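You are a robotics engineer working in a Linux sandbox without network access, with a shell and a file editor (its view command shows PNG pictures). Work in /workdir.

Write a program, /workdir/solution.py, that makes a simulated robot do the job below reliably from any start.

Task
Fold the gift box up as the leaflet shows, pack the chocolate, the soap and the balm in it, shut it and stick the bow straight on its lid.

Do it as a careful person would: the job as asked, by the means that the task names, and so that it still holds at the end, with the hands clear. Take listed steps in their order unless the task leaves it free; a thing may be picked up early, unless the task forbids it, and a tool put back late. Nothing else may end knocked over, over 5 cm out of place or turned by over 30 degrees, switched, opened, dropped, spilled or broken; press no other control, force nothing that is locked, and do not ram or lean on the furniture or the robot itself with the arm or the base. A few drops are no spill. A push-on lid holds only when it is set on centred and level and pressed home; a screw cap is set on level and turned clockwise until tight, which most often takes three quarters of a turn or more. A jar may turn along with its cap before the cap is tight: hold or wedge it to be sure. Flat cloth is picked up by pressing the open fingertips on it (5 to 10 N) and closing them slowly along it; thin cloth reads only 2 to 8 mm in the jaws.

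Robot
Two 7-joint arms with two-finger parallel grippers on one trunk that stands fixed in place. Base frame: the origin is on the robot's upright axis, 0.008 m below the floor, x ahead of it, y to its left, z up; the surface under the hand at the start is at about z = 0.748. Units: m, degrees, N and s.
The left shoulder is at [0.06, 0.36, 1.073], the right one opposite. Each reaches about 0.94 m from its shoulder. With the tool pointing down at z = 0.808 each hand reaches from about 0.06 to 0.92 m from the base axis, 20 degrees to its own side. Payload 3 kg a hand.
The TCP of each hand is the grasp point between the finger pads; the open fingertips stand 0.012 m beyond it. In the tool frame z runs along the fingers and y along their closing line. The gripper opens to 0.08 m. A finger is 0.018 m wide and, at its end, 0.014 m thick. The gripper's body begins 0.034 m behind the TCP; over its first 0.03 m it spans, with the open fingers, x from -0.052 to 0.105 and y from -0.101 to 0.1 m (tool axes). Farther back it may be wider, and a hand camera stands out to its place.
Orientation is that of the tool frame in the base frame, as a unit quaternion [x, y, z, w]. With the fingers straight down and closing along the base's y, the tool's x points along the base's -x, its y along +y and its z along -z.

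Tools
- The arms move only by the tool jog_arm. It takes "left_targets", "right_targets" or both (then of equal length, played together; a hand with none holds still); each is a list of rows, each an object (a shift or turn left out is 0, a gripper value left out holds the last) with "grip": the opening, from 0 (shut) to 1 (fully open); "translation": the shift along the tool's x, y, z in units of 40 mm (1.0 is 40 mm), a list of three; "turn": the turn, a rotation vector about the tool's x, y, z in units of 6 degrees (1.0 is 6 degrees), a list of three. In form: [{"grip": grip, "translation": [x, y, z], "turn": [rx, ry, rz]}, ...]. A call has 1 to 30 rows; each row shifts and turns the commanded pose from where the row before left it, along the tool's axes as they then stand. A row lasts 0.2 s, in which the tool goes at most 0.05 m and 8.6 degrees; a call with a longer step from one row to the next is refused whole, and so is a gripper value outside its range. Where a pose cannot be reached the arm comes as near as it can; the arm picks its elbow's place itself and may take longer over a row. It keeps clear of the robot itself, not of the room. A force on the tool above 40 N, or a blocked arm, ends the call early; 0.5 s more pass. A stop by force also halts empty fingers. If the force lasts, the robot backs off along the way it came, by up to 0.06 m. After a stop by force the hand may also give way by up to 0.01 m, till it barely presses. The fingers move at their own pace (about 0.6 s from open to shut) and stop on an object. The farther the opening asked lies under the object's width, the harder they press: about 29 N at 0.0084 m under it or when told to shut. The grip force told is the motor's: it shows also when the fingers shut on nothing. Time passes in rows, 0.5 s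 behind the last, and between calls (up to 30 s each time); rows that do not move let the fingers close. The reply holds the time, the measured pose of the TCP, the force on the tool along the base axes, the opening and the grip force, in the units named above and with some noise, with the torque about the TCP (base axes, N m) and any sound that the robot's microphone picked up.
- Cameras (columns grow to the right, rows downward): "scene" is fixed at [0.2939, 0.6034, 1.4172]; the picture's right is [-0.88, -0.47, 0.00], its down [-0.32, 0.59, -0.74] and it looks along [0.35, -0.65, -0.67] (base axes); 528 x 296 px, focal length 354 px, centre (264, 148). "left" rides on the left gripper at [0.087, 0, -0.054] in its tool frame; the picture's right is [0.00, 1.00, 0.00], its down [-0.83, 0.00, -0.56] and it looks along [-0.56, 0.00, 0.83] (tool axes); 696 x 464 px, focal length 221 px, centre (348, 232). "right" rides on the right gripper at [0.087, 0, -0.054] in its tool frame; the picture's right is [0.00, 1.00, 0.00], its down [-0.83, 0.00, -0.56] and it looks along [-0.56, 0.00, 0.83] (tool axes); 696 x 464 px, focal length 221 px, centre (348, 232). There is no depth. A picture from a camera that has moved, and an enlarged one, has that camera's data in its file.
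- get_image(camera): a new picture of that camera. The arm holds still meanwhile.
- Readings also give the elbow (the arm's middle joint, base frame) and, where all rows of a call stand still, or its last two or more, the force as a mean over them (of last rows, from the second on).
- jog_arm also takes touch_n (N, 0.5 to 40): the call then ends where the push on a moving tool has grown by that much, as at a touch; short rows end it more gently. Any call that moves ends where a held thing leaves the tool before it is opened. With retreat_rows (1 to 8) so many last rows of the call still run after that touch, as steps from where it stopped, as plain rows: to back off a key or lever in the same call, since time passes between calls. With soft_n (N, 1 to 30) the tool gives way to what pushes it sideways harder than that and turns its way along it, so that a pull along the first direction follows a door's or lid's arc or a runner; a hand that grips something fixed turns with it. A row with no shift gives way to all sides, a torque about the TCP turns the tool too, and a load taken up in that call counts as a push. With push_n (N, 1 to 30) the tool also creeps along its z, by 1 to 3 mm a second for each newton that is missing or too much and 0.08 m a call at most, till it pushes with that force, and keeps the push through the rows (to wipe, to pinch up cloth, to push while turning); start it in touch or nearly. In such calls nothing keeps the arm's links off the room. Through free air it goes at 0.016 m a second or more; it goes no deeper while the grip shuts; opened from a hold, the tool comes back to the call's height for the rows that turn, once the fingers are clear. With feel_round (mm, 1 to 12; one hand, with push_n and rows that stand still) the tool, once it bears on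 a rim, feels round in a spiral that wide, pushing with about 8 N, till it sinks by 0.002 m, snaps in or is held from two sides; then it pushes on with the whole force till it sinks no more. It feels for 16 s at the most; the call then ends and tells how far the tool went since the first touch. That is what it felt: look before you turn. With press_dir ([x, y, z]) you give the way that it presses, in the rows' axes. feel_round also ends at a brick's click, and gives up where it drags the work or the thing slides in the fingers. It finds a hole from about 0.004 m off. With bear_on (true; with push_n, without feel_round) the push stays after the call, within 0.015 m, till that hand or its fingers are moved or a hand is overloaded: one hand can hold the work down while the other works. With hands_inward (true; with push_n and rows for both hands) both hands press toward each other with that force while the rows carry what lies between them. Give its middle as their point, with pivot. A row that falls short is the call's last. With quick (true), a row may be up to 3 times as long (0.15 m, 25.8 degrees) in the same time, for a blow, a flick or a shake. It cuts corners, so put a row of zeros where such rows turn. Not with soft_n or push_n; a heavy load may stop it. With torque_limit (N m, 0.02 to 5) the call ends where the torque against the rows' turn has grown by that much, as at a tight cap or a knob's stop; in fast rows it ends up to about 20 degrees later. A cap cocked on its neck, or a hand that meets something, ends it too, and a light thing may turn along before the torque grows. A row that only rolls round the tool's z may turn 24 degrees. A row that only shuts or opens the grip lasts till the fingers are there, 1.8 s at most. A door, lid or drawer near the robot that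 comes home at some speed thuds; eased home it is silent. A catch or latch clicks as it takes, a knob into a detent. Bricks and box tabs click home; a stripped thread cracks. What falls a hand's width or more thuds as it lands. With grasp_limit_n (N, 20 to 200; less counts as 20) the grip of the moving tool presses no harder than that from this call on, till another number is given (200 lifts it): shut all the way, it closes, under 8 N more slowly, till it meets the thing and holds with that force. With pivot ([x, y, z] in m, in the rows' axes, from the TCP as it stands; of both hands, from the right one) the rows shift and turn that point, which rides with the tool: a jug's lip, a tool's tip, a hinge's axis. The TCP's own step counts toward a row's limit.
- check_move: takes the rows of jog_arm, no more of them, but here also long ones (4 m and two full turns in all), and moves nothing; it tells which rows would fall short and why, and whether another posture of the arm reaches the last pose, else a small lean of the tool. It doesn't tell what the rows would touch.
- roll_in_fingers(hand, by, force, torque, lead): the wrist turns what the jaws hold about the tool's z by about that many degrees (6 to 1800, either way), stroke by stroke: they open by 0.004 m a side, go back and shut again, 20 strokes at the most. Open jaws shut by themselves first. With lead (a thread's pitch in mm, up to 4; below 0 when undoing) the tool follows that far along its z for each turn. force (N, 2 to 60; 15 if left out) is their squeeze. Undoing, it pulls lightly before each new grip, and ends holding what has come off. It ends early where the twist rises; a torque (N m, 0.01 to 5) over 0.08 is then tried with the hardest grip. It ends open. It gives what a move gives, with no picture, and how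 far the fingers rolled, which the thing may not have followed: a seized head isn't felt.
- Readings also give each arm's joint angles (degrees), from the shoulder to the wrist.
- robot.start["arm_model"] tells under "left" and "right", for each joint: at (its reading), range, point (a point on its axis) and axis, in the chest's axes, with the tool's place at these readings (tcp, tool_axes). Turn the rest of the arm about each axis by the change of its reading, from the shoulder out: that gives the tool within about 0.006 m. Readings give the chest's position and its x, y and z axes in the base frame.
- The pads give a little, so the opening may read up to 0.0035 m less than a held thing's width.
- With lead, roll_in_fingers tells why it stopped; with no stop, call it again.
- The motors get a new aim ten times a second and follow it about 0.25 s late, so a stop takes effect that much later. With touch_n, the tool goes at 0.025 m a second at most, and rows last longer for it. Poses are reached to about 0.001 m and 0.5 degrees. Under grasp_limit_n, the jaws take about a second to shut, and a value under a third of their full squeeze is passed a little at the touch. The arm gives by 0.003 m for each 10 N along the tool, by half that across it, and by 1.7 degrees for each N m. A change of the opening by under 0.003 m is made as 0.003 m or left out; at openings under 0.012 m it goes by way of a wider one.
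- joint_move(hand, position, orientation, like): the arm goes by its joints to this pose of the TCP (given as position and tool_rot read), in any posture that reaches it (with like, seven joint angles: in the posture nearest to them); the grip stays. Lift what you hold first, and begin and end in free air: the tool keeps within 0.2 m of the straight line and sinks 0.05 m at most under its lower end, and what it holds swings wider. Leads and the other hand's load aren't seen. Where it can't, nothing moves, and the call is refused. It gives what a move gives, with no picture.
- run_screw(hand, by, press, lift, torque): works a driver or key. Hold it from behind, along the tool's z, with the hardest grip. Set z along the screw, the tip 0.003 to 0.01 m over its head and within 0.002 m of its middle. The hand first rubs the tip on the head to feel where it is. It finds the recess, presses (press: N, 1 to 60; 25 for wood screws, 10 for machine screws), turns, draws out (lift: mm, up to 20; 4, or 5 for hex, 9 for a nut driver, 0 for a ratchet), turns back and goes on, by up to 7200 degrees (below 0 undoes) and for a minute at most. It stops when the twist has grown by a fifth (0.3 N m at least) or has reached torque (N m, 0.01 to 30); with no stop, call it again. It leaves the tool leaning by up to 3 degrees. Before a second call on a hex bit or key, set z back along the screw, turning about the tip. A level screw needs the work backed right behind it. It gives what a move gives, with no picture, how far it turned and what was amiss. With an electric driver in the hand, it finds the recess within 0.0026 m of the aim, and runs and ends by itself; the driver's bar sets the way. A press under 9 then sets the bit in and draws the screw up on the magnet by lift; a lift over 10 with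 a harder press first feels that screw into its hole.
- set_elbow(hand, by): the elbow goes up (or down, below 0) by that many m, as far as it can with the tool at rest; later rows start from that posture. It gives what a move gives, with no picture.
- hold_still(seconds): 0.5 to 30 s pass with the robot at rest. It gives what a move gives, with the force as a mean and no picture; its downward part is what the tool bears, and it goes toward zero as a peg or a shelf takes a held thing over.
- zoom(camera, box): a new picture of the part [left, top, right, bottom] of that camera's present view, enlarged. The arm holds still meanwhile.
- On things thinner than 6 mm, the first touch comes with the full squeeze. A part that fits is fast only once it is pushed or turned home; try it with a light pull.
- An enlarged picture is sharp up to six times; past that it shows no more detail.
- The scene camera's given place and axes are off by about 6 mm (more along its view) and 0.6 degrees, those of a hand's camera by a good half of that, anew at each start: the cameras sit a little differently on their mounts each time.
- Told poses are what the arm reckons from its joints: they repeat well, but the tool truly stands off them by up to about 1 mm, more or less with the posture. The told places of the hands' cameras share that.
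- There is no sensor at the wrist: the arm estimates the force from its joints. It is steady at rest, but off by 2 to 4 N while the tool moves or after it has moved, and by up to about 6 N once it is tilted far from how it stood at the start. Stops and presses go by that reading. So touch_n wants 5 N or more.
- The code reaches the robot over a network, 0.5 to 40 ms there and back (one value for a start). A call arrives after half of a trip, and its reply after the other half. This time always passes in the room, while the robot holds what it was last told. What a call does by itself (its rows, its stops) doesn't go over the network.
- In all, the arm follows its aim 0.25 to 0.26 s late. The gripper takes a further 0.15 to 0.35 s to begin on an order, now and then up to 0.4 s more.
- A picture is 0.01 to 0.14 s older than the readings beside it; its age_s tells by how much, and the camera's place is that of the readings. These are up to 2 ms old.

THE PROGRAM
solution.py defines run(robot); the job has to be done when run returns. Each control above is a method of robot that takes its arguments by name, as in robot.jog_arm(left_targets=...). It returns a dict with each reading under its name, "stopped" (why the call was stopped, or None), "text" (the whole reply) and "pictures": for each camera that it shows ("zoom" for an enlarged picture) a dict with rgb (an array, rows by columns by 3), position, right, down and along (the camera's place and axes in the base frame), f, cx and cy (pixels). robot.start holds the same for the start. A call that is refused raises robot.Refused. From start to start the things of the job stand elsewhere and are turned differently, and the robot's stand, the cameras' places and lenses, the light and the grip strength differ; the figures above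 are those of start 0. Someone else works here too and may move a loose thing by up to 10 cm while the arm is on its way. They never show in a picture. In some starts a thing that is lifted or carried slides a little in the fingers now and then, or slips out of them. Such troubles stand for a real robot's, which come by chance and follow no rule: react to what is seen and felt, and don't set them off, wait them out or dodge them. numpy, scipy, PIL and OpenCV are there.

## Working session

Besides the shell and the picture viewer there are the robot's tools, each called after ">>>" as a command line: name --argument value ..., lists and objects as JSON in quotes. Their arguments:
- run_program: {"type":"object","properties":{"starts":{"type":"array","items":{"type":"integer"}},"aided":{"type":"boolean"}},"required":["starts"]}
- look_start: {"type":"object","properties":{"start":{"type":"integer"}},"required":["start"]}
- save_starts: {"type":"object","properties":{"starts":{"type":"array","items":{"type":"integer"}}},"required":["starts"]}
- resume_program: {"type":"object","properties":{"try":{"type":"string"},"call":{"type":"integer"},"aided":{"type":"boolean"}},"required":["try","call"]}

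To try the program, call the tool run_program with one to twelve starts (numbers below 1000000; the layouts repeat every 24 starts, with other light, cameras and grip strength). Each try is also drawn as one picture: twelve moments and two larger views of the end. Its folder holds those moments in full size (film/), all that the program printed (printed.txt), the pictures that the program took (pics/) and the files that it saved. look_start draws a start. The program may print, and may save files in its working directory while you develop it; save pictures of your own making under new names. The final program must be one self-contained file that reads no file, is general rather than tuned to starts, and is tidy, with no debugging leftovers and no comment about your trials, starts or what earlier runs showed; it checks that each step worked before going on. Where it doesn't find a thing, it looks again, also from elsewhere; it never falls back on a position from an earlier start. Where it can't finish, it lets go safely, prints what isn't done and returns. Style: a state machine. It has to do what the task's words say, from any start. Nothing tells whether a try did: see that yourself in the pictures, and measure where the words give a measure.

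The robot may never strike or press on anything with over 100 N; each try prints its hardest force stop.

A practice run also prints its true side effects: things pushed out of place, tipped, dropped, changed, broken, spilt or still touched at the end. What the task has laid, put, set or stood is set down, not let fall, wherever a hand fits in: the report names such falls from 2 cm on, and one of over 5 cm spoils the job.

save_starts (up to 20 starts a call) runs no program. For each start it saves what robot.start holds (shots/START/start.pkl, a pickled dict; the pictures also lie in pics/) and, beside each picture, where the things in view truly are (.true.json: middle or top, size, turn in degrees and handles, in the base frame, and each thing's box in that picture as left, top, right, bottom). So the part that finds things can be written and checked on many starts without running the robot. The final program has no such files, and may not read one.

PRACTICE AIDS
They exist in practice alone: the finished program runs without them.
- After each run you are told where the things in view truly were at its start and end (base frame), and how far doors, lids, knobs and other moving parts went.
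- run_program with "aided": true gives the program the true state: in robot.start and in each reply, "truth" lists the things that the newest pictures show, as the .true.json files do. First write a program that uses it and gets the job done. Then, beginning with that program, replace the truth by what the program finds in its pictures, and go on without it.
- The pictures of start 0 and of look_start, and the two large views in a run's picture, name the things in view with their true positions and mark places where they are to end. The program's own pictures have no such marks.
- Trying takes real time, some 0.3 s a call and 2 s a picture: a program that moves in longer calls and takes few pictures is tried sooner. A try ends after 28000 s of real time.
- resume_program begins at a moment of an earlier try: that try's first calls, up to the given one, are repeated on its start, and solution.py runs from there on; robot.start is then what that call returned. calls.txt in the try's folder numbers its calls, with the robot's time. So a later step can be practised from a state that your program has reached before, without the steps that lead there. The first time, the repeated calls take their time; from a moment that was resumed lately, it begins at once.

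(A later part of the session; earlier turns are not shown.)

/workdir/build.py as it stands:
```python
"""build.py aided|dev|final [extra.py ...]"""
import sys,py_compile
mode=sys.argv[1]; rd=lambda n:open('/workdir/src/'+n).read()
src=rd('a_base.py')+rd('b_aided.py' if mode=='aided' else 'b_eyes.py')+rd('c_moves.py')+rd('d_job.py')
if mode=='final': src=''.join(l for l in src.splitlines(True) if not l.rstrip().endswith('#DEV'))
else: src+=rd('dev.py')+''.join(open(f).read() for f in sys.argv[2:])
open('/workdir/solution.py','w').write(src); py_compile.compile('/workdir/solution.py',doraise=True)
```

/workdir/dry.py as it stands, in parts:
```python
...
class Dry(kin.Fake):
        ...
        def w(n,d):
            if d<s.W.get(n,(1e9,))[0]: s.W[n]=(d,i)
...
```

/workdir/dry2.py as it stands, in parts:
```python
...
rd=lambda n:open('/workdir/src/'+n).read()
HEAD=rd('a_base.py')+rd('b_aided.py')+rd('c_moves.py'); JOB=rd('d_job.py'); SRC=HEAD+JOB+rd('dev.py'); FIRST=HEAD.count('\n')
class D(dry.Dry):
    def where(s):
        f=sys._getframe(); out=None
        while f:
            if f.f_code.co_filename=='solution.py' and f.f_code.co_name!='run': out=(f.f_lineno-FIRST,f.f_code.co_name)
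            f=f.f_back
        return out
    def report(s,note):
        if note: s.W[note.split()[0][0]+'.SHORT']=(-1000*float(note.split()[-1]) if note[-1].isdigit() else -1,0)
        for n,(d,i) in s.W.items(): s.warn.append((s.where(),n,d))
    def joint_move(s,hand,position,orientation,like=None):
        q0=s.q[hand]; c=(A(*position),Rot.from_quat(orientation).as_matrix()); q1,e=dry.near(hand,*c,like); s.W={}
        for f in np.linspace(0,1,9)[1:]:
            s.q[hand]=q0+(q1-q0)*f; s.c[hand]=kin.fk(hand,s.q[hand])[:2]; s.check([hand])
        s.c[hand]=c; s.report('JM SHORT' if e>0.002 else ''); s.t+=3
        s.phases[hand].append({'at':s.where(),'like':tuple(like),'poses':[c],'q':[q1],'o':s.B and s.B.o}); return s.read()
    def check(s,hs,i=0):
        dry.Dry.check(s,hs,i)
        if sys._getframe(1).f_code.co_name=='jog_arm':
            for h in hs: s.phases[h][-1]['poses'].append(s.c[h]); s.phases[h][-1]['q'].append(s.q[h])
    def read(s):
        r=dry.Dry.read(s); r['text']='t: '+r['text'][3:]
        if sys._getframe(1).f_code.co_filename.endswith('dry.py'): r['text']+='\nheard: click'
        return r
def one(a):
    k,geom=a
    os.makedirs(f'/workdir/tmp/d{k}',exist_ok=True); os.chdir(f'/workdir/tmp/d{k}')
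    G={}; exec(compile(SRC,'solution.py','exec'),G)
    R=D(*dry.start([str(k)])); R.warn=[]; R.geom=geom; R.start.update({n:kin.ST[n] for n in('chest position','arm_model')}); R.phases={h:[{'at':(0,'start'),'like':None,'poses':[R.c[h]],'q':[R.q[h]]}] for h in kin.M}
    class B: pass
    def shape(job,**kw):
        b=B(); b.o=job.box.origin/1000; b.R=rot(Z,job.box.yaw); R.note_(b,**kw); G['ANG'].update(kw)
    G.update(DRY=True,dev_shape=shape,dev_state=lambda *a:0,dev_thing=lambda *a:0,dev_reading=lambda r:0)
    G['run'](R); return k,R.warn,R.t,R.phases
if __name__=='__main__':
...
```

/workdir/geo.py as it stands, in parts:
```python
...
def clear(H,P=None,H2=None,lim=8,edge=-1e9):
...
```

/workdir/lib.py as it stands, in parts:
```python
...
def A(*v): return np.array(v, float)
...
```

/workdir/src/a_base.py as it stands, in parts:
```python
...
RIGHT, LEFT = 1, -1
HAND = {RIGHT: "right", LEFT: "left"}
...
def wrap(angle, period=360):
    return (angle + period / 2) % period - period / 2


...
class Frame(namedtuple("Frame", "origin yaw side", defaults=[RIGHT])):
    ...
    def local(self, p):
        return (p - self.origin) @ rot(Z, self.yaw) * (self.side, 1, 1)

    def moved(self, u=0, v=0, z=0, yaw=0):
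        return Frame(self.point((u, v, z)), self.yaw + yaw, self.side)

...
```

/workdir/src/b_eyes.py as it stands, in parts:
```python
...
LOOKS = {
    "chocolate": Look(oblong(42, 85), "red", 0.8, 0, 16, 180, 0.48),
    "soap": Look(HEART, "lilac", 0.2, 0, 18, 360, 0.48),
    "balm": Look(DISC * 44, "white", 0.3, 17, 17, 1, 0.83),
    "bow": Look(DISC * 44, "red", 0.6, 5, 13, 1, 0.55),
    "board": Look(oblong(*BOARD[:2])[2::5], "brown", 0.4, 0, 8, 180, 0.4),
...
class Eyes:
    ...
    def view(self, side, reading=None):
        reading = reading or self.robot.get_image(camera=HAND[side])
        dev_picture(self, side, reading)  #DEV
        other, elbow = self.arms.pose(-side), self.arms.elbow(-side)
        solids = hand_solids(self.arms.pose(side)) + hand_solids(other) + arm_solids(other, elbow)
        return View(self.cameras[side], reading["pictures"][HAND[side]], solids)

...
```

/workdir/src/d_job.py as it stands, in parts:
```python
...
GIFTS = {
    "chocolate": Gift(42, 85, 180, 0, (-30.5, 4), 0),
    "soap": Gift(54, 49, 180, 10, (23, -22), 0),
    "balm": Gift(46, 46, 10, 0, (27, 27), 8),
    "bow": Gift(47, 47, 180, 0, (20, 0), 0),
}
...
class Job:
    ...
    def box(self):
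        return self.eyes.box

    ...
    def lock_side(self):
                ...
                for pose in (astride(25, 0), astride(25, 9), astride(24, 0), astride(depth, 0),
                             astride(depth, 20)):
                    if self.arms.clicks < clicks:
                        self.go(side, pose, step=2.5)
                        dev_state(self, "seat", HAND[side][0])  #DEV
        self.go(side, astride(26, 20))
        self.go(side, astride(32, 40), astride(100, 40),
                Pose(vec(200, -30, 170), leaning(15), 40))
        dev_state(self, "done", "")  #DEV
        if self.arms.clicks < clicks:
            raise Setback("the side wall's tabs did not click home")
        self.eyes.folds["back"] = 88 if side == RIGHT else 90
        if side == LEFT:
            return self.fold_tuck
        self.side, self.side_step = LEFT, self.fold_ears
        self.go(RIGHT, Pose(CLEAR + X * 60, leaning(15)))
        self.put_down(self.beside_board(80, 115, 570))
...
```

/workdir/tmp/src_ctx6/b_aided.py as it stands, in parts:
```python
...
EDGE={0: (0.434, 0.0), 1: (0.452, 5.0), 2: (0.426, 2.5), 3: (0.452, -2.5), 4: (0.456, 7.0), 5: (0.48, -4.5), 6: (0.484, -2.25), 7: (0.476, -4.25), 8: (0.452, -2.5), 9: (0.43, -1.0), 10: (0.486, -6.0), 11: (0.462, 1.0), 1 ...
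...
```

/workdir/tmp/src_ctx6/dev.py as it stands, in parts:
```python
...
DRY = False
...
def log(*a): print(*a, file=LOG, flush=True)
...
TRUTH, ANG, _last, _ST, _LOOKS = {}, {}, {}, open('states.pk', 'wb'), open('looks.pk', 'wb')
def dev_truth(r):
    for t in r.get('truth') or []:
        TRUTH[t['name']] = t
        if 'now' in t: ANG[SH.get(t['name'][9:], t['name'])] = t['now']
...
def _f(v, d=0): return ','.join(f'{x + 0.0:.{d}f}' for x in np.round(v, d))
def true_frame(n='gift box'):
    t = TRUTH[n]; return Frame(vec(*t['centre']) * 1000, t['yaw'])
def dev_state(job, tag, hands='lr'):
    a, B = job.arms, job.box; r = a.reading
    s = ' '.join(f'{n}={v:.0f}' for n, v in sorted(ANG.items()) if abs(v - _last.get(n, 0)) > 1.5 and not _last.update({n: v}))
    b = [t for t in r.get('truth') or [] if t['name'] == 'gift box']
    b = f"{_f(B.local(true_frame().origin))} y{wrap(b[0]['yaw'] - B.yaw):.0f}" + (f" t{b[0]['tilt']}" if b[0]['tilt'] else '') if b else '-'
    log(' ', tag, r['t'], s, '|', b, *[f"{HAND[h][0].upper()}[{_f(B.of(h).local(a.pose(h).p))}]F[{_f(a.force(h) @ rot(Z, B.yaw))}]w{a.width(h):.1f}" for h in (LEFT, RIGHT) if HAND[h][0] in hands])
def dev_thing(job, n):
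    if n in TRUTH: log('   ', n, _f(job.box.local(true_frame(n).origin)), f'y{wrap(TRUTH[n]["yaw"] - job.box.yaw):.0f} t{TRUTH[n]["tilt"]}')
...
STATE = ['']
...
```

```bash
            dev_state(self, f"p{angle}", "r")  #DEV
            if touched:
                break
        self.arms.wait(6)
        short = self.where(RIGHT)[2] - lid_press(180).p[2]
        self.go(RIGHT, lid_press(angle - 10), step=4)
        self.go(RIGHT, lid_press(172).shifted(z=100))
        self.go(LEFT, back_prop(90), back_prop(90).shifted(150, 0, 110))
        dev_state(self, "off", "")  #DEV
        self.go(LEFT, Pose(vec(260, -40, 120), back_prop().R, 80))
        flaps = {"tuck": 90, ("wing", LEFT): 88, ("wing", RIGHT): 88}
        self.eyes.look(LEFT, RIGHT, folds={"lid": 180} | flaps)
        if short > 4 or self.eyes.folds["lid"] < 174 or min(map(self.eyes.folds.get, flaps)) < 72:
            raise Setback("the lid is not shut")
        self.eyes.folds.update({"lid": 180} | flaps)
        return self.begin_bow

    # ------------------------------------------------------------------------------- the bow

    def begin_bow(self):
        self.fallback = self.begin_bow
        self.shift_to(LEFT, CLEAR)
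        self.prepare(RIGHT, "upright", UPRIGHT)
        return self.inspect_lid

    def bow_offset(self):
        """How far the bow lies from its place; None if it is not on the lid."""
        self.go(RIGHT, OVERVIEW)
        views = self.eyes.look(LEFT, RIGHT)
        bow = self.eyes.find_gift(views, "bow", self.box.origin, 60)
        return bow and np.linalg.norm(self.box.local(bow.origin)[:2] - GIFTS["bow"].place)

    def inspect_lid(self):
        offset = self.bow_offset()
        if offset is None:
            return self.seek_gift
        return self.press_bow if offset < 4 else self.pick_gift

    def lay_bow(self):
        place = Pose(vec(*GIFTS["bow"].place, 0), UPRIGHT)
        self.go(RIGHT, place.shifted(z=110), place.shifted(z=88), step=30)
        self.check_held("bow")
        self.go(RIGHT, place.shifted(z=72), touch_n=6, step=2.5)
        dev_state(self, "touch", "r")  #DEV
        self.taken = None
        self.arms.move({RIGHT: [self.arms.aim[RIGHT].opened(65)]})
        self.go(RIGHT, place.shifted(z=110).opened(65), grasp_limit_n=200)
        dev_thing(self, "bow")  #DEV
        return self.inspect_lid

    def press_bow(self):
        """Presses the bow on, then nudges it: if it sticks, the box comes along."""
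        place = Pose(vec(*GIFTS["bow"].place, 0), UPRIGHT)
        self.go(RIGHT, place.shifted(z=105))
        self.go(RIGHT, place.shifted(z=83), step=2.5)
        self.arms.wait(3)
        dev_state(self, "press", "r")  #DEV
        place = place.opened(70)
        self.go(RIGHT, place.shifted(z=110).opened(0), step=10)
        self.go(RIGHT, place.shifted(z=110))
        self.go(RIGHT, place.shifted(z=78), step=15)
        self.go(RIGHT, place.shifted(u=-22, z=78), step=2.5)
        self.eyes.box = self.box.moved(-10)
        self.go(RIGHT, place.shifted(z=80), place.shifted(z=120))
        dev_thing(self, "bow")  #DEV
        offset = self.bow_offset()
        if offset is None or offset > 6:
            raise Setback("the bow does not stick")
        self.shift_to(RIGHT, CLEAR)
        return None

    # ------------------------------------------------------------------------------ setbacks

    def let_go(self):
        """Sets down what the hands hold, opens them and draws them clear of the box."""
        taken, lifted = self.taken, self.lifted
        self.taken = self.lifted = self.held = None
        self.arms.resume()
        if taken and self.holds(self.todo[0]):
            self.shift_to(RIGHT, self.where(RIGHT) * (1, 1, 0) + Z * 110)
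            down = Pose(Z * 17, rot(X, GIFTS[self.todo[0]].lean) @ UPRIGHT)
            self.arms.move(taken.path(down.shifted(z=90), down.shifted(z=20)), step=30)
            self.arms.move(taken.path(down), touch_n=8, step=3)
        if lifted:
            self.eyes.box = lifted
            self.withdraw(RIGHT)
            self.go(LEFT, front_pinch(15).shifted(z=50), front_pinch(15), step=20)
        for side in sorted(HAND, key=lambda side: 0.8 < self.arms.width(side) < 3.5):
            self.withdraw(side)
        return self.fallback

    def withdraw(self, side):
        hand = self.arms.aim[side].opened(self.arms.width(side) + 12)
        self.arms.move({side: [hand]}, grasp_limit_n=200, jolts=1)
        if np.linalg.norm(self.where(side) - CLEAR) > 100:
            self.arms.move({side: [hand.backed(60)]}, step=15, jolts=1)
            self.shift_to(side, self.where(side) * (1, 1, 0) + Z * CLEAR[2])
            self.shift_to(side, CLEAR)

    def undone(self):
        """What is left of the job, in words."""
        steps = ["fold the box", *[f"pack the {name}" for name in self.todo[:-1]],
                 "shut the lid", "stick the bow on"]
        if self.fallback == self.begin_bow:
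            return steps[-1]
        folded = self.fallback in (self.begin_packing, self.fold_wings, self.insert_wings)
        return ", ".join(steps[folded:])


def run(robot):
    job = Job(robot)
    state, visits, setbacks = job.survey, Counter(), Counter()
    state = dev_begin(job, state)  #DEV
    while state:
        dev_enter(job, state)  #DEV
        visits[state] += 1
        try:
            if visits[state] > 15 and state != job.let_go:
                raise Setback("the job makes no headway")
            given_up = setbacks[job.fallback] > 3
            state = state()
        except (Setback, robot.Refused) as setback:
            log("SETBACK", setback)  #DEV
            dev_setback(job)  #DEV
            print(f"{state.__name__}: {setback}")
            setbacks[job.fallback] += 1
            given_up, state = setbacks[job.fallback] > 5, job.let_go
        if given_up:
            print("Not done:", job.undone())
            return
    dev_end(job)  #DEV
E
python3 - <<'E'
s=open('/workdir/src/c_moves.py').read()
s=s.replace('OVERVIEW = Pose(vec(20, 10, 190), UPRIGHT, 80)\n','OVERVIEW = Pose(vec(20, 10, 190), UPRIGHT, 80)\nSIDE_VIEW = Pose(vec(240, -20, 130), rot(Y, 45) @ INWARD)\n')
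open('/workdir/src/c_moves.py','w').write(s)
s=open('/workdir/src/a_base.py').read()
s=s.replace('''    def move(self, paths, step=45, turn=8.4, **options):
        """Takes the hands through their poses in step. True if a touch ended the move."""
''','''    def move(self, paths, step=45, turn=8.4, jolts=0, **options):
        """Takes the hands through their poses in step. True if a touch ended the move.

        It goes on after as many stops by force as there are jolts to be expected.
        """
''')
s=s.replace('''            if "left the tool" in reason:
''','''            jolts -= "passed its limit" in reason
            if "left the tool" in reason or ("passed its limit" in reason and jolts >= 0):
''')
open('/workdir/src/a_base.py','w').write(s)
E
grep -h 'stopped' runs/06*/log.txt | cut -c1-170 | sort -u | head -8; grep -h SETBACK runs/061_start46/log.txt
```

```text
   ! 10.3 stopped in row 3 (right hand): the force on the tool passed its limit at 40 N (the reading
   ! 243.9 stopped in row 1 (right hand): the force on the tool passed its limit at 40 N (the reading
   ! 424.9 stopped in row 8 (right hand): the force on the tool passed its limit at 44 N (the reading
   ! 426.4 stopped in row 8 (left hand): the force on the tool passed its limit at 46 N (the readings
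   ! 8.7 stopped in row 3 (right hand): the force on the tool passed its limit at 40 N (the reading
   ! 88.8 stopped in row 3 (left hand): the force on the tool passed its limit at 74 N (the readings
SETBACK stopped in row 1 (right hand): the force on the tool passed its limit at 40 N (the readings are from after the stop); the commanded pose is now the measured one
SETBACK stopped in row 3 (left hand): the force on the tool passed its limit at 74 N (the readings are from after the stop); the commanded pose is now the measured one
SETBACK stopped in row 1 (right hand): the force on the tool passed its limit at 40 N (the readings are from after the stop); the commanded pose is now the measured one
```

```bash
cd /workdir && rm src/b_aided.py && cat >> src/dev.py <<'E'
_PICS, _N = [], [0]
def dev_picture(eyes, side, r):
    dev_truth(r); p = r['pictures'][HAND[side]]
    _PICS.append({**p, 'side': side, 'rgb': cv2.imencode('.png', p['rgb'])[1], 'fresh': [t['name'] for t in r.get('truth') or []], 'reading': {k: v for k, v in eyes.arms.reading.items() if k != 'pictures'}})
def dev_dump(e, what, expected=None):
    if not _PICS: return
    pickle.dump({'state': STATE[0], 'what': what, 'views': _PICS, 'truth': TRUTH, 'ang': ANG, 'guess': tuple(e.box), 'folds': dict(e.folds), 'expected': expected, 'board': e.board and tuple(e.board),
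                 'cams': {s: (c.tint, c.mount) for s, c in e.cameras.items()}}, _LOOKS); _LOOKS.flush(); _PICS.clear(); _N[0] += 1
def true_fold(k):
    g = lambda n: ANG.get(n, 0)
    if isinstance(k, str): return g('b') + g('lid') if k == 'lid' else g(k if k == 'tuck' else k[0])
    return g(HAND[k[1]][0] + ''.join(w[0] for w in k[0].split()))
def dev_fit(e, found, folds, share):
    dev_dump(e, 'box', folds); b, F = found
    t = true_frame() if 'gift box' in TRUTH else b
    log(f'  fit#{_N[0] - 1} {share:.2f} d[{_f(e.box.local(b.origin)[:2])} y{wrap(b.yaw - e.box.yaw):.0f}] err[{_f(t.local(b.origin))} y{wrap(b.yaw - t.yaw):.0f}]',
        *[f"{k if isinstance(k, str) else ''.join(w[0] for w in k[0].split())}={F[k]:.0f}/{true_fold(k):.0f}" for k in folds])
def dev_gift(e, name, fr, score):
    dev_dump(e, name)
    if name in TRUTH: log(f'  see#{_N[0] - 1} {name} {score:.2f}', *([f'err[{_f(true_frame(name).local(fr.origin)[:2])} y{wrap(fr.yaw - TRUTH[name]["yaw"], LOOKS[name].period):.0f}]'] if score > LOOKS[name].least else []))
    else: log(f'  see#{_N[0] - 1} {name} {score:.2f}', _f(e.box.local(fr.origin)), f'y{wrap(fr.yaw - e.box.yaw):.0f}')
def dev_look(job, *sides):
    if DRY: return
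    for side in sides: job.eyes.view(side)
    dev_dump(job.eyes, 'extra')
def dev_setback(job):
    dev_look(job, LEFT, RIGHT); dev_state(job, 'last')
def dev_end(job):
    log('END', job.arms.reading['t'], *[f'{k}={v:.0f}' for k, v in sorted(ANG.items()) if abs(v - 90) > 2.5])
    for n in GIFTS: dev_thing(job, n)
E
sed -i "s/rd('b_aided.py' if mode=='aided' else 'b_eyes.py')/rd('b_eyes.py')/" build.py
python3 - <<'E'
s=open('/workdir/dry2.py').read()
s=s.replace("rd('b_aided.py')","rd('b_eyes.py')")
aided=open('/workdir/tmp/src_ctx6/b_aided.py').read().split('\n')[1]
s=s.replace("class D(dry.Dry):",aided+"\nclass D(dry.Dry):")
s=s.replace("    G['run'](R);","""    G['dev_truth'](R.start); E=G['Eyes']; tf=G['true_frame']; Fr=G['Frame']; packed={}
    class V: balance=lambda s:0
    def cal(s,*a): s.box=tf()
    def furn(s,v):
        o=s.box.origin; s.edge=Fr(A(EDGE[k][0]*1000+4,o[1],o[2]),EDGE[k][1]-90); s.board=tf('chocolate').moved(-43.5,69.5); s.board.origin[2]=o[2]
    def gift(s,v,n,around,reach):
        t=tf(n); t.origin[2]=G['TRUTH'][n]['foot_top_z'][0]*1000
        if n in packed: t=s.box.moved(*G['GIFTS'][n].place)
        if np.abs(t.origin-around)[:2].max()<reach: s.gifts[n]=t; return t
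    E.view=lambda s,side:V(); E.overlay=E.calibrate=cal; E.find_furniture=furn; E.find_gift=gift; E.fit=lambda s,v,f:s.folds.update(f)
    G['dev_thing']=lambda j,n:packed.update({n:1}); G['Job'].holds=lambda s,n:True; G['dev_end']=lambda j:0
    def stop(j): raise SystemError
    G['dev_setback']=stop
    try: G['run'](R)
    except SystemError: print(k,'setback in',G['STATE'][0])
    pass;""")
open('/workdir/dry2.py','w').write(s)
E
time python3 dry2.py 2>&1 | tail -60
```

```text
146 grip_front lJ5:6(s7 x1)
147 grip_front lJ5:6(s7 x1)
166 fold_back lJ5:7(s7 x1)
179 fold_back rJ2:6(s7 x3) rJ7:1(s10 x10)
185 fold_back rJ2:7(s7 x1) rJ7:7(s10 x2)
193 fold_back lJ5:7(s7 x1)
227 hold_front lJ5:8(s1 x1)
228 hold_front lJ5:6(s1 x10)
229 hold_front lJ5:6(s1 x10)
527 fold_wings rJ2:8(s2 x1)
528 fold_wings lJ2:7(s9 x18) rJ2:5(s2 x14)
529 fold_wings lJ2:7(s9 x18) rJ2:5(s2 x14)
533 fold_wings rJ2:7(s2 x1)
t 425
real	0m39.130s
user	1m15.982s
sys	0m0.306s
```

```bash
cd /workdir && time python3 dry2.py -g 2 15 2>&1 | cut -c1-200 | tail -60
```

```text
109 turn_blank l.f+t/table:-5(s15 x1) l.f-t/table:-5(s15 x1)
110 turn_blank l.f+t/table:-4(s15 x1) l.f-t/table:-4(s15 x1)
124 slide_blank l.f+t/table:-5(s15 x2) l.f-t/table:-5(s15 x2) r.f+t/table:-5(s2 x2) r.f-t/table:-5(s2 x2)
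134 slide_blank l.f+t/table:-3(s15 x2) l.f-t/table:-3(s15 x2) r.f+t/table:-3(s2 x2) r.f-t/table:-3(s2 x2)
146 grip_front l.f-t/table:-29(s2 x2)
147 grip_front l.f-t/table:-5(s2 x2)
168 fold_back r.body/table:30(s15 x2)
171 fold_back r.body/table:27(s15 x2)
172 fold_back r.body/table:27(s15 x2)
176 fold_back r.body/table:30(s2 x2)
179 fold_back rJ2:8(s2 x1) rJ7:4(s15 x1)
193 fold_back l.f-t/table:-5(s15 x2)
199 fold_front l.f-t/table:-1(s15 x2)
227 hold_front r.body/lid:2(s15 x2) r.body/rw:2(s15 x2) r.body/tuck:-2(s15 x2)
228 hold_front lJ5:7(s15 x1) r.body/lid:2(s15 x2) r.body/rw:2(s15 x2) r.body/tuck:2(s15 x2)
229 hold_front lJ5:7(s15 x1) r.body/lid:4(s15 x2) r.body/rw:4(s15 x2) r.body/tuck:4(s15 x2)
234 hold_front r.body/lid:4(s15 x2) r.body/rw:4(s15 x2) r.body/tuck:5(s15 x2)
254 fold_ears l.block/table:10(s15 x2) r.block/table:10(s2 x2)
256 fold_ears l.block/table:8(s2 x2) l.cam/lw:-2(s2 x2) r.block/table:8(s2 x2) r.cam/rw:-2(s15 x2)
258 fold_ears l.block/table:10(s2 x2) l.body/lw:-1(s15 x2) l.brk/lw:-5(s2 x2) l.cam/lid:1(s2 x2) l.cam/lw:-3(s2 x2) r.block/table:10(s2 x2) r.body/rw:-1(s15 x2) r.brk/rw:-5(s2 x2) r.cam/lid:1(s15 x2) 
262 fold_ears l.block/table:10(s2 x2) l.body/lw:-0(s15 x2) l.brk/lw:-2(s2 x2) l.cam/lid:4(s2 x2) l.cam/lw:0(s2 x2) r.block/table:10(s2 x2) r.body/rw:-0(s15 x2) r.brk/rw:-2(s15 x2) r.cam/lid:4(s15 x2) 
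275 raise_side r.block/table:30(s2 x2)
278 raise_side r.block/table:32(s2 x2)
318 lock_side l.body/o.block:3(s2 x2) r.body/o.block:3(s2 x2)
326 lock_side l.body/lfe:5(s2 x2) l.body/li:-2(s2 x2) l.body/lo:1(s2 x2) l.body/lt:-2(s2 x2) l.body/o.block:4(s15 x2) r.body/o.block:4(s2 x2) r.body/rfe:5(s2 x2) r.body/ri:-2(s2 x2) r.body/ro:1(s2 x2)
327 lock_side l.block/lid:4(s2 x2) l.block/lw:4(s2 x2) l.block/tuck:2(s2 x2) l.body/li:4(s2 x2) l.body/lt:4(s2 x2) l.body/o.block:4(s15 x2) r.block/lid:4(s2 x2) r.block/rw:4(s2 x2) r.block/tuck:2(s2 x
337 lock_side l.body/lid:2(s2 x2) l.body/lw:2(s2 x2) l.body/tuck:-1(s2 x2)
388 fold_tuck l.body/tuck:4(s15 x2)
396 fold_tuck r.f-/ri:-9(s2 x2)
507 pack_gift r.f+/li:-10(s15 x2) r.f+/ri:-3(s2 x2) r.f-/li:-7(s15 x2) r.f-/ri:-10(s15 x2)
508 pack_gift r.block/lid:3(s2 x2) r.body/li:-0(s15 x2) r.body/lo:4(s15 x2) r.body/lt:1(s15 x2) r.body/ri:-0(s15 x2) r.body/ro:3(s2 x2) r.body/rt:0(s2 x2) r.cam/ri:5(s2 x2) r.f+/li:-8(s2 x2) r.f+/ri:-
511 pack_gift r.block/lid:3(s2 x2) r.body/li:-0(s15 x2) r.body/lo:4(s15 x2) r.body/lt:1(s15 x2) r.body/ri:-0(s15 x2) r.body/ro:3(s2 x2) r.body/rt:0(s2 x2) r.cam/ri:5(s2 x2) r.f+/li:-3(s2 x2) r.f+/ri:0
512 pack_gift r.f+/li:-7(s15 x2) r.f+/ri:0(s2 x2) r.f-/li:-3(s15 x2) r.f-/ri:-7(s15 x2)
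527 fold_wings rJ2:8(s2 x1)
528 fold_wings lJ2:7(s2 x2) rJ2:5(s2 x2)
529 fold_wings lJ2:7(s2 x2) rJ2:5(s2 x2)
533 fold_wings rJ2:7(s2 x1)
597 shut_lid l.f+/lbe:-0(s15 x2)
609 shut_lid r.f-/li:-3(s2 x2)
615 shut_lid r.f-/li:-2(s15 x2)
652 lay_bow r.f-/ri:-3(s2 x2)
655 lay_bow r.f+/li:-3(s2 x2) r.f-/ri:-3(s2 x2)
t 417
real	0m9.772s
user	0m18.720s
sys	0m0.129s
```

```bash
cd /workdir && sed -i 's/^        dev_state(self, "done", "")  #DEV/&\n        dev_side(self, "", o=90, t=90, i=90, fe=90, be=90)  #DEV/' src/d_job.py && python3 build.py dev
```

```text
(no output)
```

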